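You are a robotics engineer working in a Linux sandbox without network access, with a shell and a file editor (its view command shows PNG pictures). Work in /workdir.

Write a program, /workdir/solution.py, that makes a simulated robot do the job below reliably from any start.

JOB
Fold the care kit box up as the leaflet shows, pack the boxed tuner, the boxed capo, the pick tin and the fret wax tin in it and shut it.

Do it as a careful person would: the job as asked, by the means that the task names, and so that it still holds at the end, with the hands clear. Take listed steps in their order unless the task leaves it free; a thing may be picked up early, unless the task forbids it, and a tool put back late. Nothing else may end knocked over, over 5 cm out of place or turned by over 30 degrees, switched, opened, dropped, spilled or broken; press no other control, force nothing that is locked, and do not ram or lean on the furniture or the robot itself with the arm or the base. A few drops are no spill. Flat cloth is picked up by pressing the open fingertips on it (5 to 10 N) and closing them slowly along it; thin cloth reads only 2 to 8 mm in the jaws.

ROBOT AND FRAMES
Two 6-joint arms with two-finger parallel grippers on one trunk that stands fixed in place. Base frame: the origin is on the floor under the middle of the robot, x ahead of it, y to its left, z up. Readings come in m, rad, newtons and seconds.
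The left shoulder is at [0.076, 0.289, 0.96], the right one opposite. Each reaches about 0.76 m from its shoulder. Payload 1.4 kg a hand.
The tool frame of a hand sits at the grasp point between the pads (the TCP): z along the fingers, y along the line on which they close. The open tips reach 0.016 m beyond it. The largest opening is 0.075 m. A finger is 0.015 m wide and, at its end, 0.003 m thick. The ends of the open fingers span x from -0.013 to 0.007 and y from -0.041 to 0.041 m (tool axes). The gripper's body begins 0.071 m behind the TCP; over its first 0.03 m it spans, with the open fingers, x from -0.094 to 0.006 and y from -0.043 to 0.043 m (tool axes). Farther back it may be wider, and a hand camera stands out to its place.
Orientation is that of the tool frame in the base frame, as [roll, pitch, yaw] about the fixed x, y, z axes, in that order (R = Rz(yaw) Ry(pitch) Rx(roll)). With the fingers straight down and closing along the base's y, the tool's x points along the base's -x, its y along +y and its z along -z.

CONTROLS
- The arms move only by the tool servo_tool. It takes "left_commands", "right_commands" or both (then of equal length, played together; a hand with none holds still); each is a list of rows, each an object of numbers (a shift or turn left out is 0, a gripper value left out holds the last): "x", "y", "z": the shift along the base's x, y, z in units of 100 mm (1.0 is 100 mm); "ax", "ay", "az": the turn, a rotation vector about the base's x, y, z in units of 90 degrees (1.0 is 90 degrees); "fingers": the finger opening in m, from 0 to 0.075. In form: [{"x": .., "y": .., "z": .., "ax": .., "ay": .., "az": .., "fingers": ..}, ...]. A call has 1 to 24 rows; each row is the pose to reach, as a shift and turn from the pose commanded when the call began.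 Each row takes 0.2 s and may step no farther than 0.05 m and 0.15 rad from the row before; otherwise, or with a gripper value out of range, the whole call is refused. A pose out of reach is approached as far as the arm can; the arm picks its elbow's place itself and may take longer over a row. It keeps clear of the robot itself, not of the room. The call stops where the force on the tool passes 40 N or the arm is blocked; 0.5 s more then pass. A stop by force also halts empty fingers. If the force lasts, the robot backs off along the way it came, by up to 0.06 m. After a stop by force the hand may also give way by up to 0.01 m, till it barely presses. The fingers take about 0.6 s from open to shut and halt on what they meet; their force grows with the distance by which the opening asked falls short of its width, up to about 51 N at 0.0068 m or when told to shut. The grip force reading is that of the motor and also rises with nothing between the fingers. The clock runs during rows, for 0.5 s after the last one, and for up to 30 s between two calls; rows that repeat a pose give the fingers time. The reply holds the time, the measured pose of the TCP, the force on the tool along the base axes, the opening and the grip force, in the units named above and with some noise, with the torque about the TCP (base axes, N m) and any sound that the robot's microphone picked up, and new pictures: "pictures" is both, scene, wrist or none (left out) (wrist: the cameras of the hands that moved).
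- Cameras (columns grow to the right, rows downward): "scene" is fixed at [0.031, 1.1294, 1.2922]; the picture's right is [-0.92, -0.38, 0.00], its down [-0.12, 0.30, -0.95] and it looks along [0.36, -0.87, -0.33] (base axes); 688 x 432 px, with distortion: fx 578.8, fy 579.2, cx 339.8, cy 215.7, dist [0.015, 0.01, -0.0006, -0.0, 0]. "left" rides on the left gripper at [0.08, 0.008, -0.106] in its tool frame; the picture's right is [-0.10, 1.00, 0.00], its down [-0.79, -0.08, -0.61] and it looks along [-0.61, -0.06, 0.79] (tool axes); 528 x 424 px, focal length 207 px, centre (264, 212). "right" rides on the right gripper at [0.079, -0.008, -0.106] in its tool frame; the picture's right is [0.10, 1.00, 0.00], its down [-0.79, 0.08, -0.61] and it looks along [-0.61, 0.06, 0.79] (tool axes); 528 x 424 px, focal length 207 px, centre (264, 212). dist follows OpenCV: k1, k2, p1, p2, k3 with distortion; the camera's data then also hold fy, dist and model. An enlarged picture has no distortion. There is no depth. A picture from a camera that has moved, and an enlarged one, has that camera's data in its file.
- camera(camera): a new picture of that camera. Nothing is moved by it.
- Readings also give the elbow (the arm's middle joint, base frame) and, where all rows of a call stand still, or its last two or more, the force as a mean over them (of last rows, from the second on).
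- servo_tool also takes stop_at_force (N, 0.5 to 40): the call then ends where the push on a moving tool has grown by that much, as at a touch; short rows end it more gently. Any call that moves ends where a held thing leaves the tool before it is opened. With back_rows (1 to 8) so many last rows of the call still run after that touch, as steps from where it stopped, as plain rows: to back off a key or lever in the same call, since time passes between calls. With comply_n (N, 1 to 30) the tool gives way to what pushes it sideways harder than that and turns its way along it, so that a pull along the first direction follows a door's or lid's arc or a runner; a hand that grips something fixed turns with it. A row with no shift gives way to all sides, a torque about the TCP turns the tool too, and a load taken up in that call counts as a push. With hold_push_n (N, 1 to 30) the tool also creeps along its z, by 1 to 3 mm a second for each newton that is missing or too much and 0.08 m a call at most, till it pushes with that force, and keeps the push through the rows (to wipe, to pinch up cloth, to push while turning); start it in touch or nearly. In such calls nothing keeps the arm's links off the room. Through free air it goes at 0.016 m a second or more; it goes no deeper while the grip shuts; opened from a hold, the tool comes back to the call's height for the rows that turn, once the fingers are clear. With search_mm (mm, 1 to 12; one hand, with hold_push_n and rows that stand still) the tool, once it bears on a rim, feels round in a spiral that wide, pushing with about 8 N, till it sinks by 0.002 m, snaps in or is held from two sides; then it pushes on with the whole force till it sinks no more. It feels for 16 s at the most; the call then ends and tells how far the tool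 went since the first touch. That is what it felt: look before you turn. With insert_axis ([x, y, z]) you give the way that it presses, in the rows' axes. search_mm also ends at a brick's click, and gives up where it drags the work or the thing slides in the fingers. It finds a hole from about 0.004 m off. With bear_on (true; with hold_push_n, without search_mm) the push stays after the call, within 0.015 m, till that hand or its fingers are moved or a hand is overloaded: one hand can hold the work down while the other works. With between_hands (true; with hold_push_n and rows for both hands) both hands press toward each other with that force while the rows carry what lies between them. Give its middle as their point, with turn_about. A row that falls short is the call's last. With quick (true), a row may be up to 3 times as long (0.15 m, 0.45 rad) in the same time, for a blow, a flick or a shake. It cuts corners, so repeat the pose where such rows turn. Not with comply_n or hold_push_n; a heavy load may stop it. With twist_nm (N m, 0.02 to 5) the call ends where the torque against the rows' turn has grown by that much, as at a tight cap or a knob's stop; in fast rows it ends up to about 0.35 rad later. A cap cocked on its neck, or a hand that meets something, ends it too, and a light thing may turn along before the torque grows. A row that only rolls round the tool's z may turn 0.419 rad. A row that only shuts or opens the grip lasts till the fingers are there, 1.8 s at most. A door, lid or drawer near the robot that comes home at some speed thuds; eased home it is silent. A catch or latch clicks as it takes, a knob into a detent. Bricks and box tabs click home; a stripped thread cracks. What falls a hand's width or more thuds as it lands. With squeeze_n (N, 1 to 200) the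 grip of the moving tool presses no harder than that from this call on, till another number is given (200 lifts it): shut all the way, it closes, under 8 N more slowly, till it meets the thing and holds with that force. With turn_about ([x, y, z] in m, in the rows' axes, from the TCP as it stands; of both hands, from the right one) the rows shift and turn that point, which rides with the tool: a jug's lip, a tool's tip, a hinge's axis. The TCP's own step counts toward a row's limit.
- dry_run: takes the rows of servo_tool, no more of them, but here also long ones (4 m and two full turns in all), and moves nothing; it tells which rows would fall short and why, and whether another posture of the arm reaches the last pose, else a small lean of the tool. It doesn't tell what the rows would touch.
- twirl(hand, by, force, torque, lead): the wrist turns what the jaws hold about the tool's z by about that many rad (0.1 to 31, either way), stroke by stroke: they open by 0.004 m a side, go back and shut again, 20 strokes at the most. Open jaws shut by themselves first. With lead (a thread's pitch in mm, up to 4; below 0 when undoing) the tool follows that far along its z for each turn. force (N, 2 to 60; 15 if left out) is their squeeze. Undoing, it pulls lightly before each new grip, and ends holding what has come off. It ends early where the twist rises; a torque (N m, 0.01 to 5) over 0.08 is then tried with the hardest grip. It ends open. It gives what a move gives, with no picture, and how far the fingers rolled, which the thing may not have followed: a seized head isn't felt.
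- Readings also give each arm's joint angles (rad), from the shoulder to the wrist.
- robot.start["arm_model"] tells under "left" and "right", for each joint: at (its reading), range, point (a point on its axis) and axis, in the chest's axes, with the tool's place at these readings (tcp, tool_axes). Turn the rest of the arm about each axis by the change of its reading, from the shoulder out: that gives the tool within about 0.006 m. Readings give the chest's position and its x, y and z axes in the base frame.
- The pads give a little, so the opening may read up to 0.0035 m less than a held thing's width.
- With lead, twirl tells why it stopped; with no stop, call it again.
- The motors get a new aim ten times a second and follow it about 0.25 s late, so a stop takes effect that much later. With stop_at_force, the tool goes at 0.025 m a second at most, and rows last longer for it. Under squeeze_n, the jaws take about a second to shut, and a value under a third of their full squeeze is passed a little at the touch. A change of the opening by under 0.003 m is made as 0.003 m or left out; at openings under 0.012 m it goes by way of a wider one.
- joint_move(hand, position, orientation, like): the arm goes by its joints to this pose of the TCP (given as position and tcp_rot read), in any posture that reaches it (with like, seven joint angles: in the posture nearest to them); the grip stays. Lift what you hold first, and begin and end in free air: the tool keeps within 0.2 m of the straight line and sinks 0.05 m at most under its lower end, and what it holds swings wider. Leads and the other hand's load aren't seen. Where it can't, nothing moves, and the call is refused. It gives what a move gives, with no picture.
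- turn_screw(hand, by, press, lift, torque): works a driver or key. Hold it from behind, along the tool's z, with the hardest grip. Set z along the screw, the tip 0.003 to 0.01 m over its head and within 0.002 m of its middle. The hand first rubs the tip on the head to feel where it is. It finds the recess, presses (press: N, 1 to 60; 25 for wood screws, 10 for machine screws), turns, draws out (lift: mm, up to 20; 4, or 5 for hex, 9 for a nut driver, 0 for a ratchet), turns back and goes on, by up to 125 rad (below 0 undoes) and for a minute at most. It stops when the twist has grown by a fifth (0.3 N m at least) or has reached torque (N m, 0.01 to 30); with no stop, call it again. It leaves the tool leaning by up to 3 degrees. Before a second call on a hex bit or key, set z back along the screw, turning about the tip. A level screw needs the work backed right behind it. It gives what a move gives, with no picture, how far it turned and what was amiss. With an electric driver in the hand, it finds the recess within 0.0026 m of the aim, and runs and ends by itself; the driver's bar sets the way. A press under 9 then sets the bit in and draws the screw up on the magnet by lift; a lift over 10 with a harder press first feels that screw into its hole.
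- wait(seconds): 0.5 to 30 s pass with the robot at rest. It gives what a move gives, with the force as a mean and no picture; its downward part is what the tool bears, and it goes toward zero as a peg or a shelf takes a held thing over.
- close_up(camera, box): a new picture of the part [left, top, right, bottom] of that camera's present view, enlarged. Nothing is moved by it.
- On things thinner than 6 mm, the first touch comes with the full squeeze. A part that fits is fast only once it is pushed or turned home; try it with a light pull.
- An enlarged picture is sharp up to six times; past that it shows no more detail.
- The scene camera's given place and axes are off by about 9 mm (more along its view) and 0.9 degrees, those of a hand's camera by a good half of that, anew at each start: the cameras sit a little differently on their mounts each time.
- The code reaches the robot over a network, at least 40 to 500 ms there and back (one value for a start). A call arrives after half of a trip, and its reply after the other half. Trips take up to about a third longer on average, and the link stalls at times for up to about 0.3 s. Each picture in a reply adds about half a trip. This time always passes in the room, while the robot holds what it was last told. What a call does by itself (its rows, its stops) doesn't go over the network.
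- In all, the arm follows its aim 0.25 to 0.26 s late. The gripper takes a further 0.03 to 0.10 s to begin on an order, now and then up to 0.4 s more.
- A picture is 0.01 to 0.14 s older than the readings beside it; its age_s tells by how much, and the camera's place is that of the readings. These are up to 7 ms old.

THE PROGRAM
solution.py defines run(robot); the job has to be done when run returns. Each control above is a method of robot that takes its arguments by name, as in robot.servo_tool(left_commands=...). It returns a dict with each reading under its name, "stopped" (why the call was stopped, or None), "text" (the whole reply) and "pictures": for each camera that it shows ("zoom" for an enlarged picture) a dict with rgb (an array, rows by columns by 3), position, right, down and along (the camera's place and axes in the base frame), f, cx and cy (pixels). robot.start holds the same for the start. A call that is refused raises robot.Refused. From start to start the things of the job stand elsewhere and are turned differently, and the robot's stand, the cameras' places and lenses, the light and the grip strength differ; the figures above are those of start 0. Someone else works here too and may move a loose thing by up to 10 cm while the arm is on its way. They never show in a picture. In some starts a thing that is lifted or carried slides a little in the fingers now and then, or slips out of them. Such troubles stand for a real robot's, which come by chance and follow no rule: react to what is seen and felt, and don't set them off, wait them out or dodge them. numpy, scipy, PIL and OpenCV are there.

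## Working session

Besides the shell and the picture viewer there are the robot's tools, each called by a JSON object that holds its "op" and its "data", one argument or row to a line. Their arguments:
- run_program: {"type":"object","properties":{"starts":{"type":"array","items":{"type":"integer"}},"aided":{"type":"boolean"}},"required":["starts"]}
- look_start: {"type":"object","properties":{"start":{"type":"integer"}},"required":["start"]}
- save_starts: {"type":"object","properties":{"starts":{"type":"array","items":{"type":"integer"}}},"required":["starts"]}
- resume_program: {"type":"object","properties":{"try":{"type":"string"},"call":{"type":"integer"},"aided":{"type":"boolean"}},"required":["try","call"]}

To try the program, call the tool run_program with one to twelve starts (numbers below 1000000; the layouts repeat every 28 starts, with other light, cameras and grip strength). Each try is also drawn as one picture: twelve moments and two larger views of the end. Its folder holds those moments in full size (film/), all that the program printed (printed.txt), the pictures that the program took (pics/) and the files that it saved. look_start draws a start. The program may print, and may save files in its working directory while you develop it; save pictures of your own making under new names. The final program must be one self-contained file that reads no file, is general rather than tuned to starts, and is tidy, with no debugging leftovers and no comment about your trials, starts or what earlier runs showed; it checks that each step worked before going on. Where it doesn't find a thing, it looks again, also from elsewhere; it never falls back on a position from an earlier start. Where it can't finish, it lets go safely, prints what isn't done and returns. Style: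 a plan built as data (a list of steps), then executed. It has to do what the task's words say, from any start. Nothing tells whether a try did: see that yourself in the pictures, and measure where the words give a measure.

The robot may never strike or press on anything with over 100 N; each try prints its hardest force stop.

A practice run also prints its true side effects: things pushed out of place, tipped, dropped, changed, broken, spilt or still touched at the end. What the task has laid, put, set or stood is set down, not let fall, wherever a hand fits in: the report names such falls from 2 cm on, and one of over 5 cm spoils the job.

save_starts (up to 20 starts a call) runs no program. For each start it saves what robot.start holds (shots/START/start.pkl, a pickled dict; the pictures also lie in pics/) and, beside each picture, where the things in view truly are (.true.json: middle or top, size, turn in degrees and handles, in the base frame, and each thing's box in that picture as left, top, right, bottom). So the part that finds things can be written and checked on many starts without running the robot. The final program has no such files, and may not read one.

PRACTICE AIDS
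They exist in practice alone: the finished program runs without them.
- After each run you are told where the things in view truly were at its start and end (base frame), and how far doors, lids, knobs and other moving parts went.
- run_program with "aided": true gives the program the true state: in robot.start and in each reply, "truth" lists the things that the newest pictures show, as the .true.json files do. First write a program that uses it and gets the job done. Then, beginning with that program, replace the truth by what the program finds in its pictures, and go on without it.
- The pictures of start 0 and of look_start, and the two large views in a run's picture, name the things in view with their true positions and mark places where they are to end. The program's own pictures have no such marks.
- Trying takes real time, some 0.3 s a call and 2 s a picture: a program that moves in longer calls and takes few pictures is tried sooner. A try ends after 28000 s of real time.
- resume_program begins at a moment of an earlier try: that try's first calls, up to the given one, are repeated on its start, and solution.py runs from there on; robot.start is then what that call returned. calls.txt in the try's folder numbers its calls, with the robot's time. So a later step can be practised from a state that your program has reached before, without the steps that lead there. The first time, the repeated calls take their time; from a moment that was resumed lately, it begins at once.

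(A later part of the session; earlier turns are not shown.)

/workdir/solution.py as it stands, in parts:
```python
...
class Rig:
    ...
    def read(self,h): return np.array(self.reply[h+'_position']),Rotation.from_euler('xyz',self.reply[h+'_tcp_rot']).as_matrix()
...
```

```bash
cd /workdir && cat src/c_see.py; cat dev/off2.py
```

```text
class Camera:
    """A pinhole camera; the columns of R are the picture's right, its down, and the way it looks."""
    def __init__(self,R,t,f,centre): self.R,self.t,self.f,self.centre=R,t,f,centre
    def moved(self,x): return Camera(rot(x[3:6])@self.R,self.t+x[:3],self.f,self.centre)
    def carried(self,p,R): return Camera(R@self.R,p+R@self.t,self.f,self.centre)
    def local(self,points): return (points-self.t)@self.R
    def pixels(self,points):
        q=self.local(points)
        return q[...,:2]/np.maximum(q[...,2:],1e-3)*self.f+self.centre
    def rays(self,uv): return np.c_[(uv-self.centre)/self.f,np.ones(len(uv))]@self.R.T
    def on_level(self,uv,z):
        """Where the rays through these pixels meet the level z."""
        rays=self.rays(uv)
        return self.t+rays*(z-self.t[2])/np.minimum(rays[:,2:],-1e-3)
    def fill_hull(self,image,points):
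        points=points[self.local(points)[:,2]>0.01]
        if len(points)>2: cv2.fillConvexPoly(image,cv2.convexHull(np.round(np.clip(self.pixels(points),-4000,4000)).astype(np.int32)),1)
def hand_solids(opening):
    """Convex solids, in tool axes, that together cover a gripper."""
    sections=[(0,-0.011,0.003),(0.028,-0.033,0.008),(0.055,-0.06,0.018),(0.072,-0.093,0.022)]
    solids=[corners((-0.093,0.005),(-0.045,0.045),(-0.058,-0.088)),corners((-0.075,-0.013),(-0.03,0.03),(-0.088,-0.2))]
    for s in(1,-1):
        rings=[corners((back,0.005),(s*opening/2,s*(opening/2+thick)),[TIP-up]) for up,back,thick in sections]
        solids+=[np.r_[rings[0],rings[1]],np.concatenate(rings[1:])]
    return solids
def sample(image,uv,outside=None):
    """An image's values at a grid of pixels; beyond its border the given value, or else the nearest one."""
    if not uv.size: return np.zeros(uv.shape[:-1])
    uv=np.clip(uv,-9999,9999).astype(np.float32); border={'borderMode':cv2.BORDER_REPLICATE} if outside is None else {'borderValue':outside}
    return cv2.remap(image,uv[...,0],uv[...,1],cv2.INTER_LINEAR,**border)
def falls(image,uv,normals,reach):
    """How steeply an image falls along the normals, at each whole pixel within reach of the points."""
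    profile=sample(image,uv[:,None]+np.arange(-reach-1,reach+2)[:,None]*normals[:,None])
    return profile[:,:-2]-profile[:,2:]
def peaks(strength):
    """For each row, the offset of its peak from its middle, the nearer peaks being preferred, and its height."""
    reach=strength.shape[1]//2; steps=np.arange(1-reach,reach)
    k=np.argmax(strength[:,1:-1]*(1-0.4*(steps/(reach-1))**2),1); i=np.arange(len(k))
    a,b,c=strength[i,k],strength[i,k+1],strength[i,k+2]
    return steps[k]+np.clip(0.5*(a-c)/np.minimum(a-2*b+c,-1e-6),-1,1),b
class View:
    """A hand camera's picture with the arms' state at that moment."""
    def __init__(self,arm,picture,read,bent,opening,other):
        self.arm,self.bent,self.opening,self.other=arm,bent,opening,other
        self.rgb=np.asarray(picture['rgb']); self.shape=self.rgb.shape[:2]; p,R=read
        axes=np.array([picture['right'],picture['down'],picture['along']]).T
        self.mount=Camera(R.T@axes,R.T@(picture['position']-p),picture['f'],vec(picture['cx'],picture['cy'])-0.5)
        smooth=cv2.GaussianBlur(self.rgb.astype(np.float32),(0,0),0.7)
        self.warmth=np.log((smooth[...,0]+15)/(smooth[...,2]+15)); self.light=np.log(smooth.sum(2)+60)
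        self.tint=np.log((smooth[...,::2]+5)/(smooth[...,1:2]+5))
    def on_tool(self,x=None):
        x=self.arm.x if x is None else x
        camera=self.mount.moved(x[9:15]); camera.f*=1+x[15]
        return camera
    def camera(self,x=None): return self.on_tool(x).carried(*self.arm.pose(self.bent,x))
    def hidden(self,grow=4,solids=()):
        """Mask of the picture's border and of what the two hands, and these solids in the room, cover."""
        own=np.pad(np.zeros(np.subtract(self.shape,2),np.uint8),1,constant_values=1); far=np.zeros_like(own); p,R,opening=self.other
        for solid in hand_solids(self.opening): self.on_tool().fill_hull(own,solid)
        for solid in solids: self.camera().fill_hull(far,solid)
        for solid in hand_solids(opening)+[corners((-0.02,0.1),(-0.02,0.02),(-0.1,-0.13))]: self.camera().fill_hull(far,p+solid@R.T)
        return np.float32(cv2.dilate(own,None,iterations=grow)|cv2.dilate(far,None,iterations=grow+3))
    def finger_edges(self):
        """Points on the outlines of the open fingers' ends: in tool axes, where they show, and their normals."""
        camera=self.on_tool(); up=np.arange(0.002,0.026,0.002); n=len(up); half=self.opening/2; found=[]
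        shifts=corners(range(-26,27),range(-26,27))[:,None]
        for s in(1,-1):
            outer=np.c_[np.full(n,0.005),s*(half+0.0032+0.18*up),TIP-up]; inner=np.c_[-0.01-0.7*up,np.full(n,s*(half+0.0011)),TIP-up]
            points=np.r_[outer,inner,[[0.005,s*(half+0.0012),TIP]]]; uv=camera.pixels(points)
            a,b=unit(uv[n-1]-uv[0]),unit(uv[2*n-1]-uv[n])
            normals=np.array([[s*a[1],-s*a[0]]]*n+[[-s*b[1],s*b[0]]]*n+[[0,-1]])
            score=np.clip(sample(self.light,uv+shifts+2*normals)-sample(self.light,uv+shifts-2*normals),-0.5,0.5)
            uv=uv+shifts[np.argmax(score.mean(1)+0.15*score[:,-1])]
            offset,size=peaks(-falls(self.light,uv,normals,4)); ok=size>0.15
            found.append((points[ok],(uv+offset[:,None]*normals)[ok],normals[ok]))
        return [np.concatenate(part) for part in zip(*found)]
def clear_of(hidden,uv): return sample(hidden,uv[None],1.0)[0]==0
def misses(camera,points,seen,normals): return np.sum((camera.pixels(points)-seen)*normals,1)
def card_depth(camera,frames,uv):
    """The depth at which each pixel's ray first meets the card."""
    rays=camera.rays(uv); depth=np.full(len(uv),np.inf)
    for name,(R,t) in frames.items():
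        eye,ways=(camera.t-t)@R,rays@R; far=-eye[2]/(ways[:,2]+1e-12)
        hit=(far>0)&(far<depth)&PANELS[name].covers(eye+ways*far[:,None],0.0005); depth[hit]=far[hit]
    return depth
class Edges(namedtuple('Edges','names points uv normals on_board')):
    """Points of the card's edges: panels, unfolded places, pixels, normals there, and whether the board lies behind."""
    def only(self,chosen): return Edges(*(part[chosen] for part in self))
    def misses(self,camera,frames): return misses(camera,placed(frames,self.names,self.points),self.uv,self.normals)
    def contrast(self,view,reach):
        """How much each pixel near the points looks like the edge; one is a plain edge."""
        warmth,light=(falls(image,self.uv,self.normals,reach) for image in(view.warmth,view.light))
        return np.where(self.on_board[:,None],warmth/0.08,np.maximum(np.abs(light)/0.14,np.abs(warmth)/0.1))
    def matched(self,view,reach):
        """The points that have an edge of the picture within reach, with the pixels of these edges."""
        offset,size=peaks(self.contrast(view,reach+1))
        return self._replace(uv=self.uv+offset[:,None]*self.normals).only(size>0.6)
def card_edges(camera,frames,hidden,board=None,panels=PANELS):
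    """The edges of these panels that the camera sees against something farther away."""
    parts=[]
    for name in panels:
        panel=PANELS[name]; R,t=frames[name]; flat=panel.points+Z*HALF*np.sign((camera.t-t)@R[:,2])
        parts.append(([name]*len(flat),flat,flat@R.T+t,panel.normals@R.T*0.001,np.cross(Z,panel.normals)@R.T*0.001))
    names,points,room,out,along=map(np.concatenate,zip(*parts)); uv=camera.pixels(room); depth=camera.local(room)[:,2]
    normals=(camera.pixels(room+along)-uv)[:,::-1]*[1,-1]; length=np.linalg.norm(normals,axis=1)+1e-9
    normals*=(np.sign(np.sum(normals*(camera.pixels(room+out)-uv),1))/length)[:,None]
    behind=card_depth(camera,frames,np.concatenate([uv+d*normals for d in(-1,4,7)])).reshape(3,-1)-depth
    shows=(depth>0.04)&(length>0.25)&(behind[0]>-0.003)&(behind[1:].min(0)>0.014)&clear_of(hidden,uv)&clear_of(hidden,uv+4*normals)
    bare=np.isinf(behind[1:].min(0))
    if board:
        beyond=board.beyond(camera.on_level(uv+3*normals,BOARD_Z)); shows&=~bare|(np.abs(beyond-0.003)>0.006); bare&=beyond<0
    return Edges(names,points,uv,normals,bare).only(shows)
def best_place(views,outlines,guess,spans,steps,width,polarity=1):
    """The score and the place (x, y, yaw) near a guess at which outlines (points, normals) best part warm from cold."""
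    xs,ys,yaws=(middle+np.arange(-span,span+step/2,step) for middle,span,step in zip(guess,spans,steps))
    shifts=corners(xs,ys,[0])[:,None]; places=[]
    images=[np.where(view.hidden(10),np.float32(np.nan),cv2.GaussianBlur(view.warmth,(0,0),width*250)) for view in views]
    for yaw in yaws:
        score=np.zeros(len(shifts))
        for view,image,(points,normals) in zip(views,images,outlines):
            inner,outer=(sample(image,view.camera().pixels(shifts+(points+s*width*normals)@turn(Z,yaw).T),np.nan) for s in(-1,1))
            score+=np.nansum(np.clip(polarity*(inner-outer),-0.2,0.2),1)/max(len(points),40)/len(views)
        places.append((score.max(),(*shifts[np.argmax(score),0,:2],yaw)))
    return max(places)
def search_board(views,near):
    """The packing board, and how well it shows."""
    place=(*near,0)
    for spans,steps,width in(((0.13,0.24,8),(0.012,0.012,4),0.012),((0.014,0.014,3),(0.002,0.002,0.75),0.004)):
        score,place=best_place(views,[Board(*place).outline(view.camera()) for view in views],place,spans,steps,width,-1)
    return Board(*place),score
def align(view,frames):
    """Finds the flat blank's edges in a picture whose aim may be some degrees off; None where too few show."""
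    start=view.camera(); hidden=view.hidden(10); edges=card_edges(start,frames,hidden)
    if len(edges.uv)<25: return None
    room=placed(frames,edges.names,edges.points); soft=cv2.GaussianBlur(view.warmth,(0,0),2.5); steps=np.arange(-8,9)
    def score(x):
        uv=start.moved(x).pixels(room)[None]
        return np.clip(sample(soft,uv-5*edges.normals)-sample(soft,uv+5*edges.normals),-0.3,0.3).mean()
    x=max((np.r_[0,0,0,start.R@np.radians(w)] for w in corners(steps,steps,steps[::2]*0.7)),key=score)
    for reach in(14,10,7,5,3,3):
        edges=card_edges(start.moved(x),frames,hidden); found=edges.matched(view,reach)
        if len(found.uv)<20: return None
        x,r,_=solve(lambda y:found.misses(start.moved(y),frames),x,np.r_[[0.015]*3,[0.07]*3],reach/3)
    found=found.only(np.abs(r)<1.2)
    return found if len(found.uv)>max(20,0.55*len(edges.uv)) else None
def calibrate(arms,shots,place):
    """Fits both arms' errors and the flat blank's place (x, y, yaw) to the shots (view, card edges, finger edges)."""
    def residuals(x):
        R,t=turn(Z,x[34]),vec(x[32],x[33],BOARD_Z+HALF); out=[]
        for view,edges,fingers in shots:
            own=x[:16] if view.arm.h=='left' else x[16:32]
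            out+=[misses(view.camera(own),edges.points@R.T+t,edges.uv,edges.normals)*0.4,misses(view.on_tool(own),*fingers)]
        return np.concatenate(out)
    x=np.r_[arms['left'].x,arms['right'].x,place]; prior=np.r_[Arm.PRIOR,Arm.PRIOR,place]
    for scale in(30,8,2,1): x,r,_=solve(residuals,x,np.r_[Arm.SIGMA,Arm.SIGMA,0.05,0.05,10],scale,prior,2)
    arms['left'].x,arms['right'].x=x[:16],x[16:32]
    for arm in arms.values():
        arm.board_tint=np.median(np.concatenate([sample(view.tint,(edges.uv+7*edges.normals)[None])[0] for view,edges,_ in shots if view.arm is arm]),0)
    return x[32:],np.median(np.abs(r))
def find_good(good,view,board,hidden):
    """The poses that explain patches of the good's colour in a picture, each with its misfit in pixels."""
    camera=view.camera(); ways=np.array([(cos(a),sin(a)) for a in range(0,360,10)]); found=[]
    colour=good.colour(*np.moveaxis(view.tint-view.arm.board_tint,2,0))
    mask=cv2.morphologyEx(np.uint8((colour>1)&(view.hidden(1)==0)),cv2.MORPH_OPEN,None)
    count,labels=cv2.connectedComponents(cv2.dilate(mask,None,iterations=2)); labels*=mask
    for k in np.flatnonzero(np.bincount(labels.ravel(),minlength=count)[1:]>60)+1:
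        patch=np.argwhere(labels==k)[:,::-1]; outer=patch[np.argmax(patch@ways.T,0)]; level=camera.on_level(outer,BOARD_Z+0.012)
        middle=(level.min(0)+level.max(0))/2; size=cv2.contourArea(np.float32(level[:,:2]))/good.radius**2
        free=clear_of(hidden,outer+3*ways); reach=np.sum(outer*ways,1)+1.2
        if not 0.6<size<8 or free.sum()<18 or board.beyond(middle)>0.17: continue
        def fit(doubt,p,R):
            def residuals(x): return (np.max(camera.pixels(p+x[:3]+good.solid@(rot(x[3:])@R).T)@ways.T,0)-reach)[free]
            x=np.zeros(6)
            for scale in(10,3,1.5): x,r,_=solve(residuals,x,vec(0.02,0.02,0.0004,0.012,0.012,0.5),scale,rounds=2)
            return doubt+np.minimum(np.abs(r),4).mean(),p+x[:3],rot(x[3:])@R
        level_fits=[fit(doubt,vec(*middle[:2],board.level(middle,0.01)+np.abs(R[2])@good.half),R)+(doubt,R) for doubt,R in good.postures()]
        _,p,R,doubt,posture=min(level_fits,key=lambda f:f[0]); R=turn(Z,np.degrees(rotvec(R@posture.T)[2]))@posture
        found.append(min((fit(doubt,vec(*p[:2],z),tip@R) for z,tip in board.rests(p,good.solid@R.T)),key=lambda f:f[0]))
    return found
def family(name):
    """A panel and all that hang on it."""
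    return [name]+[member for child,panel in PANELS.items() if panel.parent==name for member in family(child)]
class CardFit:
    """The box's place and fold angles, fitted to some pictures whose cameras may each be slightly off."""
    def __init__(self,views,board,solids,place,angles):
        self.views,self.board,self.place,self.angles=views,board,vec(*place),dict(angles)
        self.cameras=[view.camera() for view in views]; self.masks=[view.hidden(4,solids) for view in views]
    def frames(self,place=None,**angles):
        x,y,yaw=self.place if place is None else place
        return panel_frames(turn(Z,yaw),vec(x,y,BOARD_Z+HALF),{**self.angles,**angles})
    def edges(self,panels,**angles):
        frames=self.frames(**angles)
        return [card_edges(camera,frames,mask,self.board,panels) for camera,mask in zip(self.cameras,self.masks)]
    def support(self,panels,**angles):
        """For each point of these panels' edges, how well the pictures bear it out, from 0 to 1."""
        return np.concatenate([np.clip(edges.contrast(view,1).max(1),0,1) for view,edges in zip(self.views,self.edges(panels,**angles))])
    def score(self,panels,**angles): return np.sum(self.support(panels,**angles)-0.5)
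    def scan(self,name,span):
        """Takes the angle, up to span from the present one, that the pictures bear out best."""
        start=self.angles[name]; tried=np.arange(max(-4,start-span),start+span,2.0)
        self.angles[name]=max(tried,key=lambda a:self.score(family(name),**{name:a})-abs(a-start)*0.05)
    def refine(self,panels,loose,shift,reaches):
        """Fits the place, the cameras and the loose angles to the edges of these panels."""
        place,cameras,angles=self.place,self.cameras,self.angles; count=3+6*len(cameras)
        sigma=np.r_[shift,shift,shift*400,[0.001,0.001,0.001,0.005,0.005,0.005]*len(cameras),[4]*len(loose)]; x=np.zeros(len(sigma))
        def state(x):
            return place+x[:3],[c.moved(d) for c,d in zip(cameras,x[3:count].reshape(-1,6))],{**angles,**{n:angles[n]+d for n,d in zip(loose,x[count:])}}
        def residuals(x):
            place,cameras,angles=state(x); frames=self.frames(place,**angles)
            return np.concatenate([edges.misses(camera,frames)*np.where(edges.on_board,0.6,0.3) for edges,camera in zip(found,cameras)])
        for reach in reaches:
            found=[edges.matched(view,reach) for view,edges in zip(self.views,self.edges(panels))]
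            x=solve(residuals,x,sigma,reach/5,rounds=2)[0]; self.place,self.cameras,self.angles=state(x)
    def search(self,panels,span):
        """Looks for the box anywhere within span of its last place."""
        R,t=turn(Z,self.place[2]),vec(*self.place[:2],0); outlines=[]
        for camera,edges in zip(self.cameras,self.edges(panels)):
            edges=edges.only(edges.on_board); room=placed(self.frames(),edges.names,edges.points)
            normals=camera.on_level(edges.uv+edges.normals,BOARD_Z)-camera.on_level(edges.uv,BOARD_Z)
            outlines.append((((room-t)@R)[::2],(normals@R/np.linalg.norm(normals,axis=1)[:,None])[::2]))
        self.place=vec(*best_place(self.views,outlines,self.place,(span,span,span*250),(span/16,span/16,span*30),span/16+0.002)[1])
import pickle,glob,sys,time
exec(''.join(open(f).read() for f in sorted(glob.glob('/workdir/src/*.py'))))
np.set_printoptions(precision=4,suppress=True,linewidth=200)
def mkview(h,d):
    arm=Arm(h); arm.x=d['x']; m=d['mount']
    return View(arm,dict(rgb=d['rgb'],right=m['R'][:,0],down=m['R'][:,1],along=m['R'][:,2],position=m['t'],f=m['f'],cx=m['centre'][0]+0.5,cy=m['centre'][1]+0.5),(np.zeros(3),np.eye(3)),d['bent'],d['opening'],d['other'])
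def load(s):
    D=pickle.load(open(f'/workdir/runs/069_start{s}/views.pkl','rb')); D['views']=[(tag,mkview(h,d),T) for tag,h,d,T in D['data']]; return D
def mont(ims,cols,scale=1,out='/tmp/m.png'):
    ims=[cv2.resize(i,None,fx=scale,fy=scale,interpolation=cv2.INTER_AREA if scale<1 else cv2.INTER_NEAREST) for i in ims]; H=max(i.shape[0] for i in ims); W=max(i.shape[1] for i in ims)
    M=np.zeros((H*((len(ims)+cols-1)//cols),W*cols,3),np.uint8)
    for k,i in enumerate(ims): M[k//cols*H:k//cols*H+i.shape[0],k%cols*W:k%cols*W+i.shape[1]]=i
    cv2.imwrite(out,M[...,::-1])
```

```bash
cd /workdir && ./mk "CHEAT=True;STOP=10" && python3 -c "import ast;ast.parse(open('solution.py').read())"
```

```text
(no output)
```

{"op": "run_program", "data": {
  "starts": [0],
  "aided": true
}}

```text
start 0: the program ran to its end; ended at 442 s after 189 calls; force stops 0; side effects: none; picture: runs/070_start0/film.png
truly, at the start (base frame, m): care kit box middle [0.486, 0.025, 0.754], turned 180.0 degrees; boxed tuner middle [0.57, 0.332, 0.764], turned 77.0 degrees; care kit box inside top [0.486, 0.024, 0.756], turned 180.0 degrees; boxed capo middle [0.363, 0.245, 0.762], turned -86.0 degrees; pick tin middle [0.498, -0.367, 0.761], turned -17.0 degrees; fret wax tin middle [0.383, -0.44, 0.749], turned 115.0 degrees; care kit box right front ear middle [0.376, 0.128, 0.754], turned to -0.0 degrees (shut 90.0, open 0.0); care kit box right side middle [0.375, 0.026, 0.754], turned to 0.0 degrees (shut 90.0, open 0.0); care kit box front wall middle [0.486, 0.126, 0.754], turned to -0.0 degrees (shut 90.0, open 0.0); care kit box right lid wing middle [0.385, -0.174, 0.754], turned to 0.0 degrees (shut 90.0, open 0.0); care kit box right back ear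 middle [0.375, -0.075, 0.754], turned to 0.0 degrees (shut 90.0, open 0.0); care kit box wall top middle [0.486, 0.154, 0.754], turned to -0.0 degrees (shut 90.0, open 0.0); care kit box inner wall middle [0.486, 0.18, 0.754], turned to 0.0 degrees (shut 90.0, open 0.0); packing board middle [0.486, -0.021, 0.746], turned -90.0 degrees; care kit box lid middle [0.486, -0.171, 0.754], turned to 0.0 degrees (shut 90.0, open 0.0); care kit box back wall middle [0.486, -0.075, 0.754], turned to -0.0 degrees (shut 90.0, open 0.0)
truly, at the end (base frame, m): care kit box middle [0.41, 0.031, 0.754], turned 179.0 degrees; boxed tuner middle [0.569, 0.333, 0.764], turned 77.0 degrees; care kit box inside top [0.41, 0.029, 0.756], turned 179.0 degrees; boxed capo middle [0.357, 0.317, 0.762], turned -1.0 degrees; pick tin middle [0.498, -0.367, 0.761], turned -17.0 degrees; fret wax tin middle [0.383, -0.44, 0.749], turned 115.0 degrees; care kit box lid flap middle [0.407, -0.256, 0.755], turned to 0.1 degrees (shut 90.0, open 0.0); care kit box inner wall middle [0.412, 0.185, 0.762], turned to 18.9 degrees (shut 90.0, open 0.0); care kit box right lid wing middle [0.308, -0.167, 0.755], turned to 0.2 degrees (shut 90.0, open 0.0); blue plug middle [0.505, 0.613, 0.747], turned 170.0 degrees; care kit box lid middle [0.408, -0.165, 0.754], turned to 0.0 degrees (shut 90.0, open 0.0); care kit box wall top middle [0.412, 0.159, 0.755], turned to -0.0 degrees (shut 90.0, open 0.0); care kit box right front ear middle [0.32, 0.135, 0.778], turned to -1.3 degrees (shut 90.0, open 0.0); green plug middle [0.535, 0.613, 0.747], turned 130.0 degrees; care kit box front wall middle [0.411, 0.132, 0.754], turned to 0.0 degrees (shut 90.0, open 0.0); care kit box left lid wing middle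 [0.508, -0.169, 0.755], turned to 0.2 degrees (shut 90.0, open 0.0)
truly, parts that move: care kit box right front ear turns from 90 (shut) to 0 (open) degrees: -0 at the start, -1.4 to 0.1 on the way, -1.3 at the end; care kit box right side turns from 90 (shut) to 0 (open) degrees: 0 at the start, 0 to 134.8 on the way, 79.3 at the end; care kit box front wall turns from 90 (shut) to 0 (open) degrees: -0 at the start, -0.4 to 0.1 on the way, 0 at the end; care kit box right lid wing turns from 90 (shut) to 0 (open) degrees: 0 at the start, 0 to 0.2 on the way, 0.2 at the end; care kit box right back ear turns from 90 (shut) to 0 (open) degrees: 0 at the start, -1.2 to 0.1 on the way, -1.2 at the end; care kit box wall top turns from 90 (shut) to 0 (open) degrees: -0 at the start, -0 to 8.8 on the way, -0 at the end; care kit box inner wall turns from 90 (shut) to 0 (open) degrees: 0 at the start, 0 to 46.5 on the way, 18.9 at the end; care kit box lid turns from 90 (shut) to 0 (open) degrees: 0 at the start, -0.1 to 0 on the way, 0 at the end
FAILED 7 slide the blank home
steps 7 calls 185 250s ['start the inner wall x2', 'start the near side x2', 'slide the blank home x4']
```

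```bash
cd /workdir && cut -c1-170 runs/070_start0/log.txt | head -300; ls runs/070_start0 | head -80
```

```text
0 find the blank call 0 0s
    # 1 servo r13 [336, -422, 949] F[0, 0, 2] o75  
    # 2 servo l5 [433, 100, 919] F[-7, 2, -2] o75  
    # 3 servo l9 [449, -36, 855] F[-5, 6, -1] o75  
    # 4 servo l10 [482, 104, 853] F[-5, 1, 1] o75  
    # 5 servo l12 [386, 20, 841] F[-6, 5, 0] o75  
    # 6 servo l9 [538, -6, 846] F[-7, 5, 0] o75  
    # 7 servo l7 [478, -30, 871] F[6, -5, 1] o75  
    # 8 servo l22 [341, 422, 946] F[4, 2, 1] o75  
    # 9 servo r9 [438, -118, 921] F[-7, -3, -1] o75  
    # 10 servo r9 [458, 12, 853] F[-5, -5, 0] o75  
    # 11 servo r10 [481, -153, 851] F[-6, 0, 0] o75  
    # 12 servo r12 [387, -69, 840] F[-6, -2, 0] o75  
    # 13 servo r9 [555, -21, 845] F[-6, -6, 1] o75  
    # 14 servo r7 [478, -20, 871] F[7, 5, -1] o75  
    # 15 servo r21 [342, -419, 947] F[5, -2, 1] o75  
    # 16 servo l19 [391, -12, 904] F[-1, 2, 2] o75  
    # 17 servo l2 [391, -12, 904] F[0, 0, 1] o75  
    # 18 servo l10 [431, 46, 908] F[1, 0, -1] o75  
    # 19 servo l2 [431, 46, 909] F[0, 0, -1] o75  
  19 measure True [0, 0, 0] [486.0, 25.0, 0.0] 
1 find the goods call 19 32s
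    # 20 servo l16 [340, 426, 948] F[2, 1, 0] o75  
    # 21 servo r9 [383, -355, 955] F[3, -2, 1] o75  
    # 22 servo r2 [383, -355, 955] F[3, -2, 0] o75  
    # 23 servo r9 [340, -417, 950] F[-4, 2, -2] o75  
    # 24 servo l10 [390, 374, 945] F[3, 1, 2] o75  
    # 25 servo l2 [390, 374, 945] F[4, 1, 1] o75  
  25 spot boxed tuner False
  25 spot boxed tuner True [571. 333. 764.] box [ 87.3 307.    8. ] tilt 0 [ 1.  1. -0.] 0
  25 spot boxed capo False
  25 spot boxed capo True [364. 245. 762.] box [-120.   219.9    6.1] tilt 0 [ 1. -0.  0.] 0
  25 spot pick tin True [ 499. -368.  761.] box [  10.1 -393.5    5.5] tilt 0 [ 1. -1.  0.] 0
  25 spot fret wax tin False
  25 spot fret wax tin False
    # 26 servo l10 [413, 320, 923] F[-2, -1, 0] o75  
    # 27 servo l2 [413, 320, 923] F[-4, 0, -2] o75  
  27 spot fret wax tin False
    # 28 servo l11 [494, 387, 905] F[-6, -3, 0] o75  
    # 29 servo l2 [495, 387, 905] F[-5, -2, -1] o75  
  29 spot fret wax tin False
    # 30 servo l11 [341, 426, 948] F[-1, -1, -2] o75  
    # 31 servo r8 [412, -361, 924] F[-6, 1, -2] o75  
    # 32 servo r2 [412, -361, 924] F[-5, 1, 0] o75  
  32 spot fret wax tin True [ 384. -445.  749.] box [-105.  -469.3   -7.1] tilt 0 [ 1. -5. -0.] 0
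2 clear the way call 32 46s
    # 33 servo r8 [340, -418, 949] F[4, -1, 0] o75  
    # 34 servo l20 [362, 245, 828] F[-1, 1, 2] o75  
    # 35 servo l2 [362, 245, 828] F[0, 0, 2] o75  
  35 spot boxed capo True [365. 242. 762.] box [-119.   217.     6.2] tilt 0 [ 2. -3.  0.] 0
    # 36 servo l4 [363, 244, 780] F[-1, 0, 3] o62  
    # 37 servo l2 [363, 244, 778] F[-4, 1, 2] o62  
    # 38 servo l1 [362, 244, 771] F[0, 0, 1] o62  
    # 39 servo l5 [364, 243, 770] F[-2, 2, 1] o36  
    # 40 servo l19 [354, 318, 783] F[-2, 0, 2] o36  
    # 41 servo l2 [356, 319, 782] F[-4, -1, 1] o36  
    # 42 servo l5 [354, 319, 771] F[0, 0, 1] o36  
    # 43 servo l9 [357, 319, 832] F[0, 0, -1] o44  
    # 44 servo l6 [355, 319, 838] F[0, 0, -3] o74  
    # 45 servo l2 [355, 319, 838] F[1, 0, -2] o74  
  45 spot boxed capo True [359. 316. 762.] box [-125.1  291.     6.2] tilt 0 [ 1. -1.  0.] 0
3 slide the blank out call 45 61s
    # 46 servo l16 [480, 44, 855] F[-8, 4, 0] o0  
    # 47 servo l2 [480, 44, 855] F[-7, 3, 0] o0  
  47 confirm [1.1, 0.1, -0.1] [1, 0, 0]
    # 48 servo r23 [485, -172, 782] F[0, -1, 2] o0  
    # 49 servo l7 [477, 45, 786] F[-2, 1, 1] o0  
    # 50 servo l6 [470, 48, 772] F[8, 0, 12] o0 r6 [476, -173, 770] F[6, -4, 13] o0  
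    # 51 servo l2 [470, 48, 772] F[7, 1, 13] o0 r2 [476, -173, 770] F[6, -4, 13] o0  
    # 52 servo l2 [469, 48, 772] F[7, 1, 14] o0 r2 [476, -173, 770] F[2, -6, 14] o0  
    # 53 servo l2 [465, 49, 772] F[5, 1, 12] o0 r2 [472, -171, 770] F[5, -5, 14] o0  
    # 54 servo l2 [457, 52, 772] F[3, 2, 13] o0 r2 [464, -168, 770] F[6, -6, 14] o0  
    # 55 servo l5 [462, 49, 831] F[-1, 0, -2] o0 r5 [469, -165, 830] F[2, 0, -2] o0  
    # 56 servo r23 [341, -419, 946] F[2, 0, -1] o75  
    # 57 servo l14 [372, -6, 901] F[2, -5, -1] o75  
    # 58 servo l2 [372, -6, 901] F[2, -4, 0] o75  
    # 59 servo l10 [413, 53, 909] F[0, 0, -3] o75  
    # 60 servo l2 [413, 53, 909] F[-1, 0, -2] o75  
  60 measure True [0, 0, 0] [470.0, 33.0, 0.0] 
4 start the inner wall call 60 81s
    # 61 servo l9 [444, 182, 830] F[-5, 2, 0] o67  
    # 62 servo l2 [444, 182, 830] F[-4, 1, 1] o67  
  62 confirm [1.0, -1.8, -0.1] [1, -2, 0]
    # 63 servo l3 [443, 181, 779] F[0, 1, 2] o67  
    # 64 servo l2 [444, 181, 777] F[-2, 0, 2] o67  
    # 65 servo l4 [441, 184, 766] F[0, 3, 28] o67  
    # 66 servo l4 [440, 181, 766] F[1, 3, 28] o60  
    # 67 servo l9 [438, 166, 777] F[1, 1, 24] o49  
    # 68 servo l9 [443, 186, 829] F[6, -1, 0] o74  
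    # 69 servo l13 [436, 217, 850] F[4, -1, -1] o74  
    # 70 servo l2 [436, 217, 851] F[4, -1, 0] o74  
    # 71 servo l13 [472, 222, 853] F[-6, 0, 0] o74  
    # 72 servo l2 [472, 222, 853] F[-5, -1, 0] o74  
  72 measure True [3, 3, 0] T=-4/1 I=15/10 [472.0, 35.0, 1.0] 
    # 73 servo l20 [446, 184, 832] F[-5, 2, 0] o66  
    # 74 servo l2 [446, 184, 832] F[-4, 2, 0] o66  
  74 confirm [-0.9, -3.7, -0.2] [2, -1, 0]
    # 75 servo l3 [443, 181, 780] F[0, 0, 1] o66  
    # 76 servo l2 [442, 181, 776] F[-4, 2, 1] o66  
    # 77 servo l4 [439, 184, 766] F[0, 4, 26] o66  
    # 78 servo l4 [440, 181, 766] F[1, 5, 26] o58  
    # 79 servo l9 [435, 166, 776] F[6, -3, 23] o45  
    # 80 servo l9 [442, 185, 830] F[5, -1, 0] o75  
    # 81 servo l13 [435, 216, 852] F[4, -1, 0] o75  
    # 82 servo l2 [435, 216, 852] F[4, -1, 0] o75  
    # 83 servo l13 [472, 221, 856] F[-5, 0, -1] o75  
    # 84 servo l2 [472, 221, 856] F[-5, 0, 0] o75  
  84 measure True [3, 1, 1] T=8/-0 I=8/19 [472.0, 33.0, 1.0] WRONG
5 start the near side call 84 109s
    # 85 servo l10 [364, 60, 830] F[4, -2, -1] o75  
    # 86 servo l2 [364, 60, 830] F[5, -3, -1] o75  
  86 confirm [-0.9, -2.3, -0.0] [2, -1, 0]
    # 87 servo l3 [363, 57, 780] F[1, 0, 2] o75  
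    # 88 servo l2 [363, 57, 778] F[0, 0, 2] o75  
    # 89 servo l4 [355, 62, 768] F[1, 1, 28] o75  
    # 90 servo l4 [358, 63, 767] F[-2, 0, 28] o65  
    # 91 servo l9 [372, 65, 778] F[1, -2, 25] o56  
    # 92 servo l8 [361, 57, 833] F[4, -3, -1] o75  
    # 93 servo l19 [316, 24, 854] F[1, -1, -1] o75  
    # 94 servo l2 [316, 24, 854] F[1, -1, 0] o75  
    # 95 servo l13 [323, 61, 852] F[3, -2, -1] o75  
    # 96 servo l2 [323, 61, 852] F[3, -4, 0] o75  
  96 measure True [0, -1, -1] N=13/14 [466.0, 30.0, 1.0] 
    # 97 servo l12 [360, 56, 834] F[-3, 2, 1] o75  
    # 98 servo l2 [360, 56, 834] F[-2, 1, 1] o75  
  98 confirm [1.7, -0.5, 0.1] [1, -2, 0]
    # 99 servo l3 [359, 56, 780] F[0, 0, 2] o75  
    # 100 servo l2 [360, 57, 779] F[-1, 1, 2] o75  
    # 101 servo l4 [351, 60, 766] F[1, 0, 28] o75  
    # 102 servo l4 [356, 61, 767] F[-2, 1, 28] o62  
    # 103 servo l9 [371, 63, 777] F[2, -2, 26] o53  
    # 104 servo l8 [359, 56, 831] F[4, -3, 0] o75  
    # 105 servo l18 [321, 60, 857] F[3, -2, 0] o75  
    # 106 servo l2 [321, 60, 857] F[3, -2, -1] o75  
    # 107 servo l19 [339, 425, 949] F[-4, -1, -2] o75  
    # 108 servo r19 [323, -10, 854] F[0, -1, 3] o75  
    # 109 servo r2 [323, -10, 854] F[0, 1, 2] o75  
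  109 measure True [0, 1, 0] N=21/22 [464.0, 32.0, 1.0] 
6 fold the near side up call 109 140s
    # 110 servo r19 [342, -419, 950] F[0, 0, 1] o75  
    # 111 servo l20 [344, 59, 824] F[-1, 3, 1] o60  
    # 112 servo l2 [344, 59, 824] F[-2, 3, 1] o60  
  112 confirm [1.4, -1.5, 0.2] [2, -1, 0]
    # 113 servo r19 [510, -27, 785] F[-1, 0, 2] o0  
    # 114 servo r4 [505, -28, 772] F[-2, -1, 15] o0  
    # 115 servo r2 [504, -28, 770] F[0, -2, 23] o0  
    # 116 servo l16 [375, 60, 801] F[-4, 1, -4] o60  
    # 117 servo l8 [426, 63, 808] F[-7, 4, 4] o60  
    # 118 servo l2 [432, 63, 804] F[-8, 3, 4] o60  
    # 119 servo l2 [432, 62, 804] F[-2, -1, 3] o60  
    # 120 servo l2 [432, 62, 804] F[-7, 4, 3] o60  
    # 121 servo l2 [430, 61, 803] F[2, -3, 4] o60  
    # 122 wait  
    # 123 servo l10 [395, 58, 846] F[1, 0, -3] o60  
    # 124 servo r20 [340, -418, 947] F[5, -2, 1] o75  
    # 125 servo l18 [371, 25, 880] F[-5, 5, -1] o75  
    # 126 servo l2 [371, 25, 880] F[-5, 3, -1] o75  
    # 127 servo l10 [335, 63, 868] F[4, -3, 0] o75  
    # 128 servo l2 [335, 63, 868] F[2, -2, -1] o75  
  128 measure True [1, 0, 0] N=82/80 [466.0, 32.0, 1.0] 
7 slide the blank home call 128 174s
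    # 129 servo l16 [460, 52, 853] F[-5, 2, 1] o0  
    # 130 servo l2 [460, 52, 853] F[-4, 2, 0] o0  
  130 confirm [-0.5, -1.2, 0.2] [1, -1, 0]
    # 131 servo r23 [467, -166, 783] F[-1, 0, 2] o0  
    # 132 servo l7 [459, 52, 784] F[0, 0, 1] o0  
    # 133 servo l10 [411, 50, 772] F[8, 3, 14] o0 r10 [417, -170, 770] F[7, -1, 10] o0  
    # 134 servo l2 [411, 50, 772] F[8, 2, 14] o0 r2 [417, -171, 770] F[6, -2, 11] o0  
    # 135 servo l2 [406, 49, 772] F[8, 4, 16] o0 r2 [413, -170, 771] F[6, -3, 11] o0  
    # 136 servo l2 [402, 49, 772] F[6, 3, 13] o0 r2 [409, -169, 771] F[4, -4, 7] o0  
    # 137 servo l2 [391, 48, 772] F[5, 4, 15] o0 r2 [397, -168, 771] F[4, -3, 10] o0  
    # 138 servo l5 [395, 45, 830] F[0, 0, -3] o0 r5 [400, -165, 829] F[0, 0, -2] o0  
    # 139 servo r24 [340, -419, 948] F[5, -1, 1] o75  
    # 140 servo l14 [307, -6, 900] F[2, -2, -1] o74  
    # 141 servo l2 [307, -6, 900] F[2, -4, -1] o74  
    # 142 servo l10 [348, 53, 910] F[4, -3, 1] o74  
    # 143 servo l2 [348, 52, 910] F[4, -2, 0] o74  
  143 measure True [0, -2, 1] [410.0, 28.0, 0.0] 
    # 144 servo l14 [405, 47, 853] F[-5, 3, 0] o0  
    # 145 servo l2 [405, 47, 853] F[-5, 3, 1] o0  
  145 confirm [2.0, 0.1, 0.0] [2, -2, 1]
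    # 146 servo r24 [408, -169, 781] F[0, 0, 2] o0  
    # 147 servo l7 [402, 48, 784] F[0, 0, 2] o0  
    # 148 servo l4 [396, 51, 772] F[6, 1, 14] o0 r4 [402, -172, 771] F[4, -5, 15] o0  
    # 149 servo l2 [396, 51, 772] F[4, 0, 15] o0 r2 [402, -172, 771] F[3, -5, 15] o0  
    # 150 servo l2 [396, 51, 772] F[1, 2, 13] o0 r2 [401, -172, 770] F[4, -4, 17] o0  
    # 151 servo l2 [396, 50, 772] F[6, 1, 15] o0 r2 [401, -172, 770] F[1, -5, 16] o0  
    # 152 servo l2 [395, 50, 772] F[5, 1, 14] o0 r2 [401, -172, 770] F[2, -5, 16] o0  
    # 153 servo l5 [398, 50, 830] F[0, 0, -1] o0 r5 [404, -169, 830] F[-1, 0, -2] o0  
    # 154 servo r24 [339, -419, 947] F[-1, 0, -3] o74  
    # 155 servo l14 [306, -8, 900] F[3, -4, 0] o75  
    # 156 servo l2 [306, -8, 900] F[1, -3, 0] o75  
    # 157 servo l10 [347, 52, 910] F[5, -2, 0] o75  
    # 158 servo l2 [347, 52, 910] F[4, -3, -1] o75  
  158 measure True [-1, -2, 1] [410.0, 29.0, 0.0] 
    # 159 servo l14 [403, 48, 852] F[-5, 4, -1] o0  
    # 160 servo l2 [403, 48, 852] F[-5, 2, 0] o0  
  160 confirm [1.4, -0.4, -0.1] [1, -3, 1]
    # 161 servo r24 [408, -168, 782] F[0, 0, 2] o0  
    # 162 servo l7 [402, 50, 785] F[-1, 0, 2] o0  
    # 163 servo l4 [396, 51, 772] F[6, 2, 14] o0 r4 [400, -172, 771] F[3, -4, 16] o0  
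    # 164 servo l2 [396, 51, 772] F[5, 1, 15] o0 r2 [400, -172, 771] F[2, -5, 16] o0  
    # 165 servo l2 [396, 51, 773] F[6, 2, 15] o0 r2 [400, -171, 771] F[0, -5, 15] o0  
    # 166 servo l5 [397, 50, 831] F[3, -1, -3] o0 r5 [404, -170, 829] F[0, 0, -2] o0  
    # 167 servo r24 [339, -420, 947] F[2, 0, -2] o75  
    # 168 servo l14 [306, -7, 900] F[2, -5, 1] o75  
    # 169 servo l2 [306, -7, 900] F[1, -4, 0] o75  
    # 170 servo l10 [348, 52, 910] F[4, -2, 0] o75  
    # 171 servo l2 [348, 52, 910] F[3, -2, 0] o75  
  171 measure True [-2, -3, 1] [409.0, 29.0, 0.0] 
    # 172 servo l14 [404, 47, 852] F[-4, 3, 0] o0  
    # 173 servo l2 [404, 47, 852] F[-4, 2, 0] o0  
  173 confirm [2.5, 0.0, 0.1] [1, -2, 1]
    # 174 servo r24 [407, -169, 781] F[0, 0, 1] o0  
    # 175 servo l7 [402, 49, 784] F[0, 1, 2] o0  
    # 176 servo l4 [397, 52, 772] F[6, 1, 14] o0 r4 [400, -172, 771] F[3, -4, 16] o0  
    # 177 servo l2 [397, 52, 772] F[4, 0, 14] o0 r2 [400, -172, 771] F[3, -4, 16] o0  
    # 178 servo l2 [396, 51, 772] F[6, 2, 15] o0 r2 [400, -172, 771] F[0, -6, 17] o0  
    # 179 servo l2 [396, 51, 772] F[6, 1, 15] o0 r2 [400, -171, 770] F[0, -6, 18] o0  
    # 180 servo l5 [399, 50, 829] F[1, 0, -2] o0 r5 [402, -170, 830] F[0, 0, -2] o0  
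    # 181 servo r24 [340, -419, 947] F[0, 0, -2] o74  
    # 182 servo l14 [306, -7, 900] F[2, -4, -1] o74  
    # 183 servo l2 [306, -7, 900] F[2, -6, 0] o74  
    # 184 servo l10 [347, 52, 910] F[1, -1, -1] o74  
    # 185 servo l2 [347, 52, 910] F[1, -1, -1] o74  
  185 measure True [0, -2, 1] [410.0, 30.0, 0.0] 
    # 186 servo l6 [342, 59, 924] F[1, 0, -2] o74  
    # 187 servo r6 [340, -419, 966] F[0, 0, -3] o74  
    # 188 servo l18 [340, 427, 948] F[-4, -2, -1] o74  
    # 189 servo r6 [337, -418, 950] F[2, 0, 2] o74  
calls.txt
film
film.png
fit_019.jpg
fit_060.jpg
fit_072.jpg
fit_084.jpg
fit_096.jpg
fit_109.jpg
fit_128.jpg
fit_143.jpg
fit_158.jpg
fit_171.jpg
fit_185.jpg
keep_019_measure.pkl
keep_025_spotcapo.pkl
keep_025_spotktin.pkl
keep_025_spottuner.pkl
keep_025_spotxtin.pkl
keep_027_spotxtin.pkl
keep_029_spotxtin.pkl
keep_032_spotxtin.pkl
keep_035_spotcapo.pkl
keep_045_spotcapo.pkl
keep_047_confirm.pkl
keep_060_measure.pkl
keep_062_confirm.pkl
keep_072_measure.pkl
keep_074_confirm.pkl
keep_084_measure.pkl
keep_086_confirm.pkl
keep_096_measure.pkl
keep_098_confirm.pkl
keep_109_measure.pkl
keep_112_confirm.pkl
keep_128_measure.pkl
keep_130_confirm.pkl
keep_143_measure.pkl
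keep_145_confirm.pkl
keep_158_measure.pkl
keep_160_confirm.pkl
keep_171_measure.pkl
keep_173_confirm.pkl
keep_185_measure.pkl
log.txt
mark_2.z
mark_3.z
mark_4.z
mark_5.z
mark_6.z
mark_7.z
pics
printed.txt
solution.py
```

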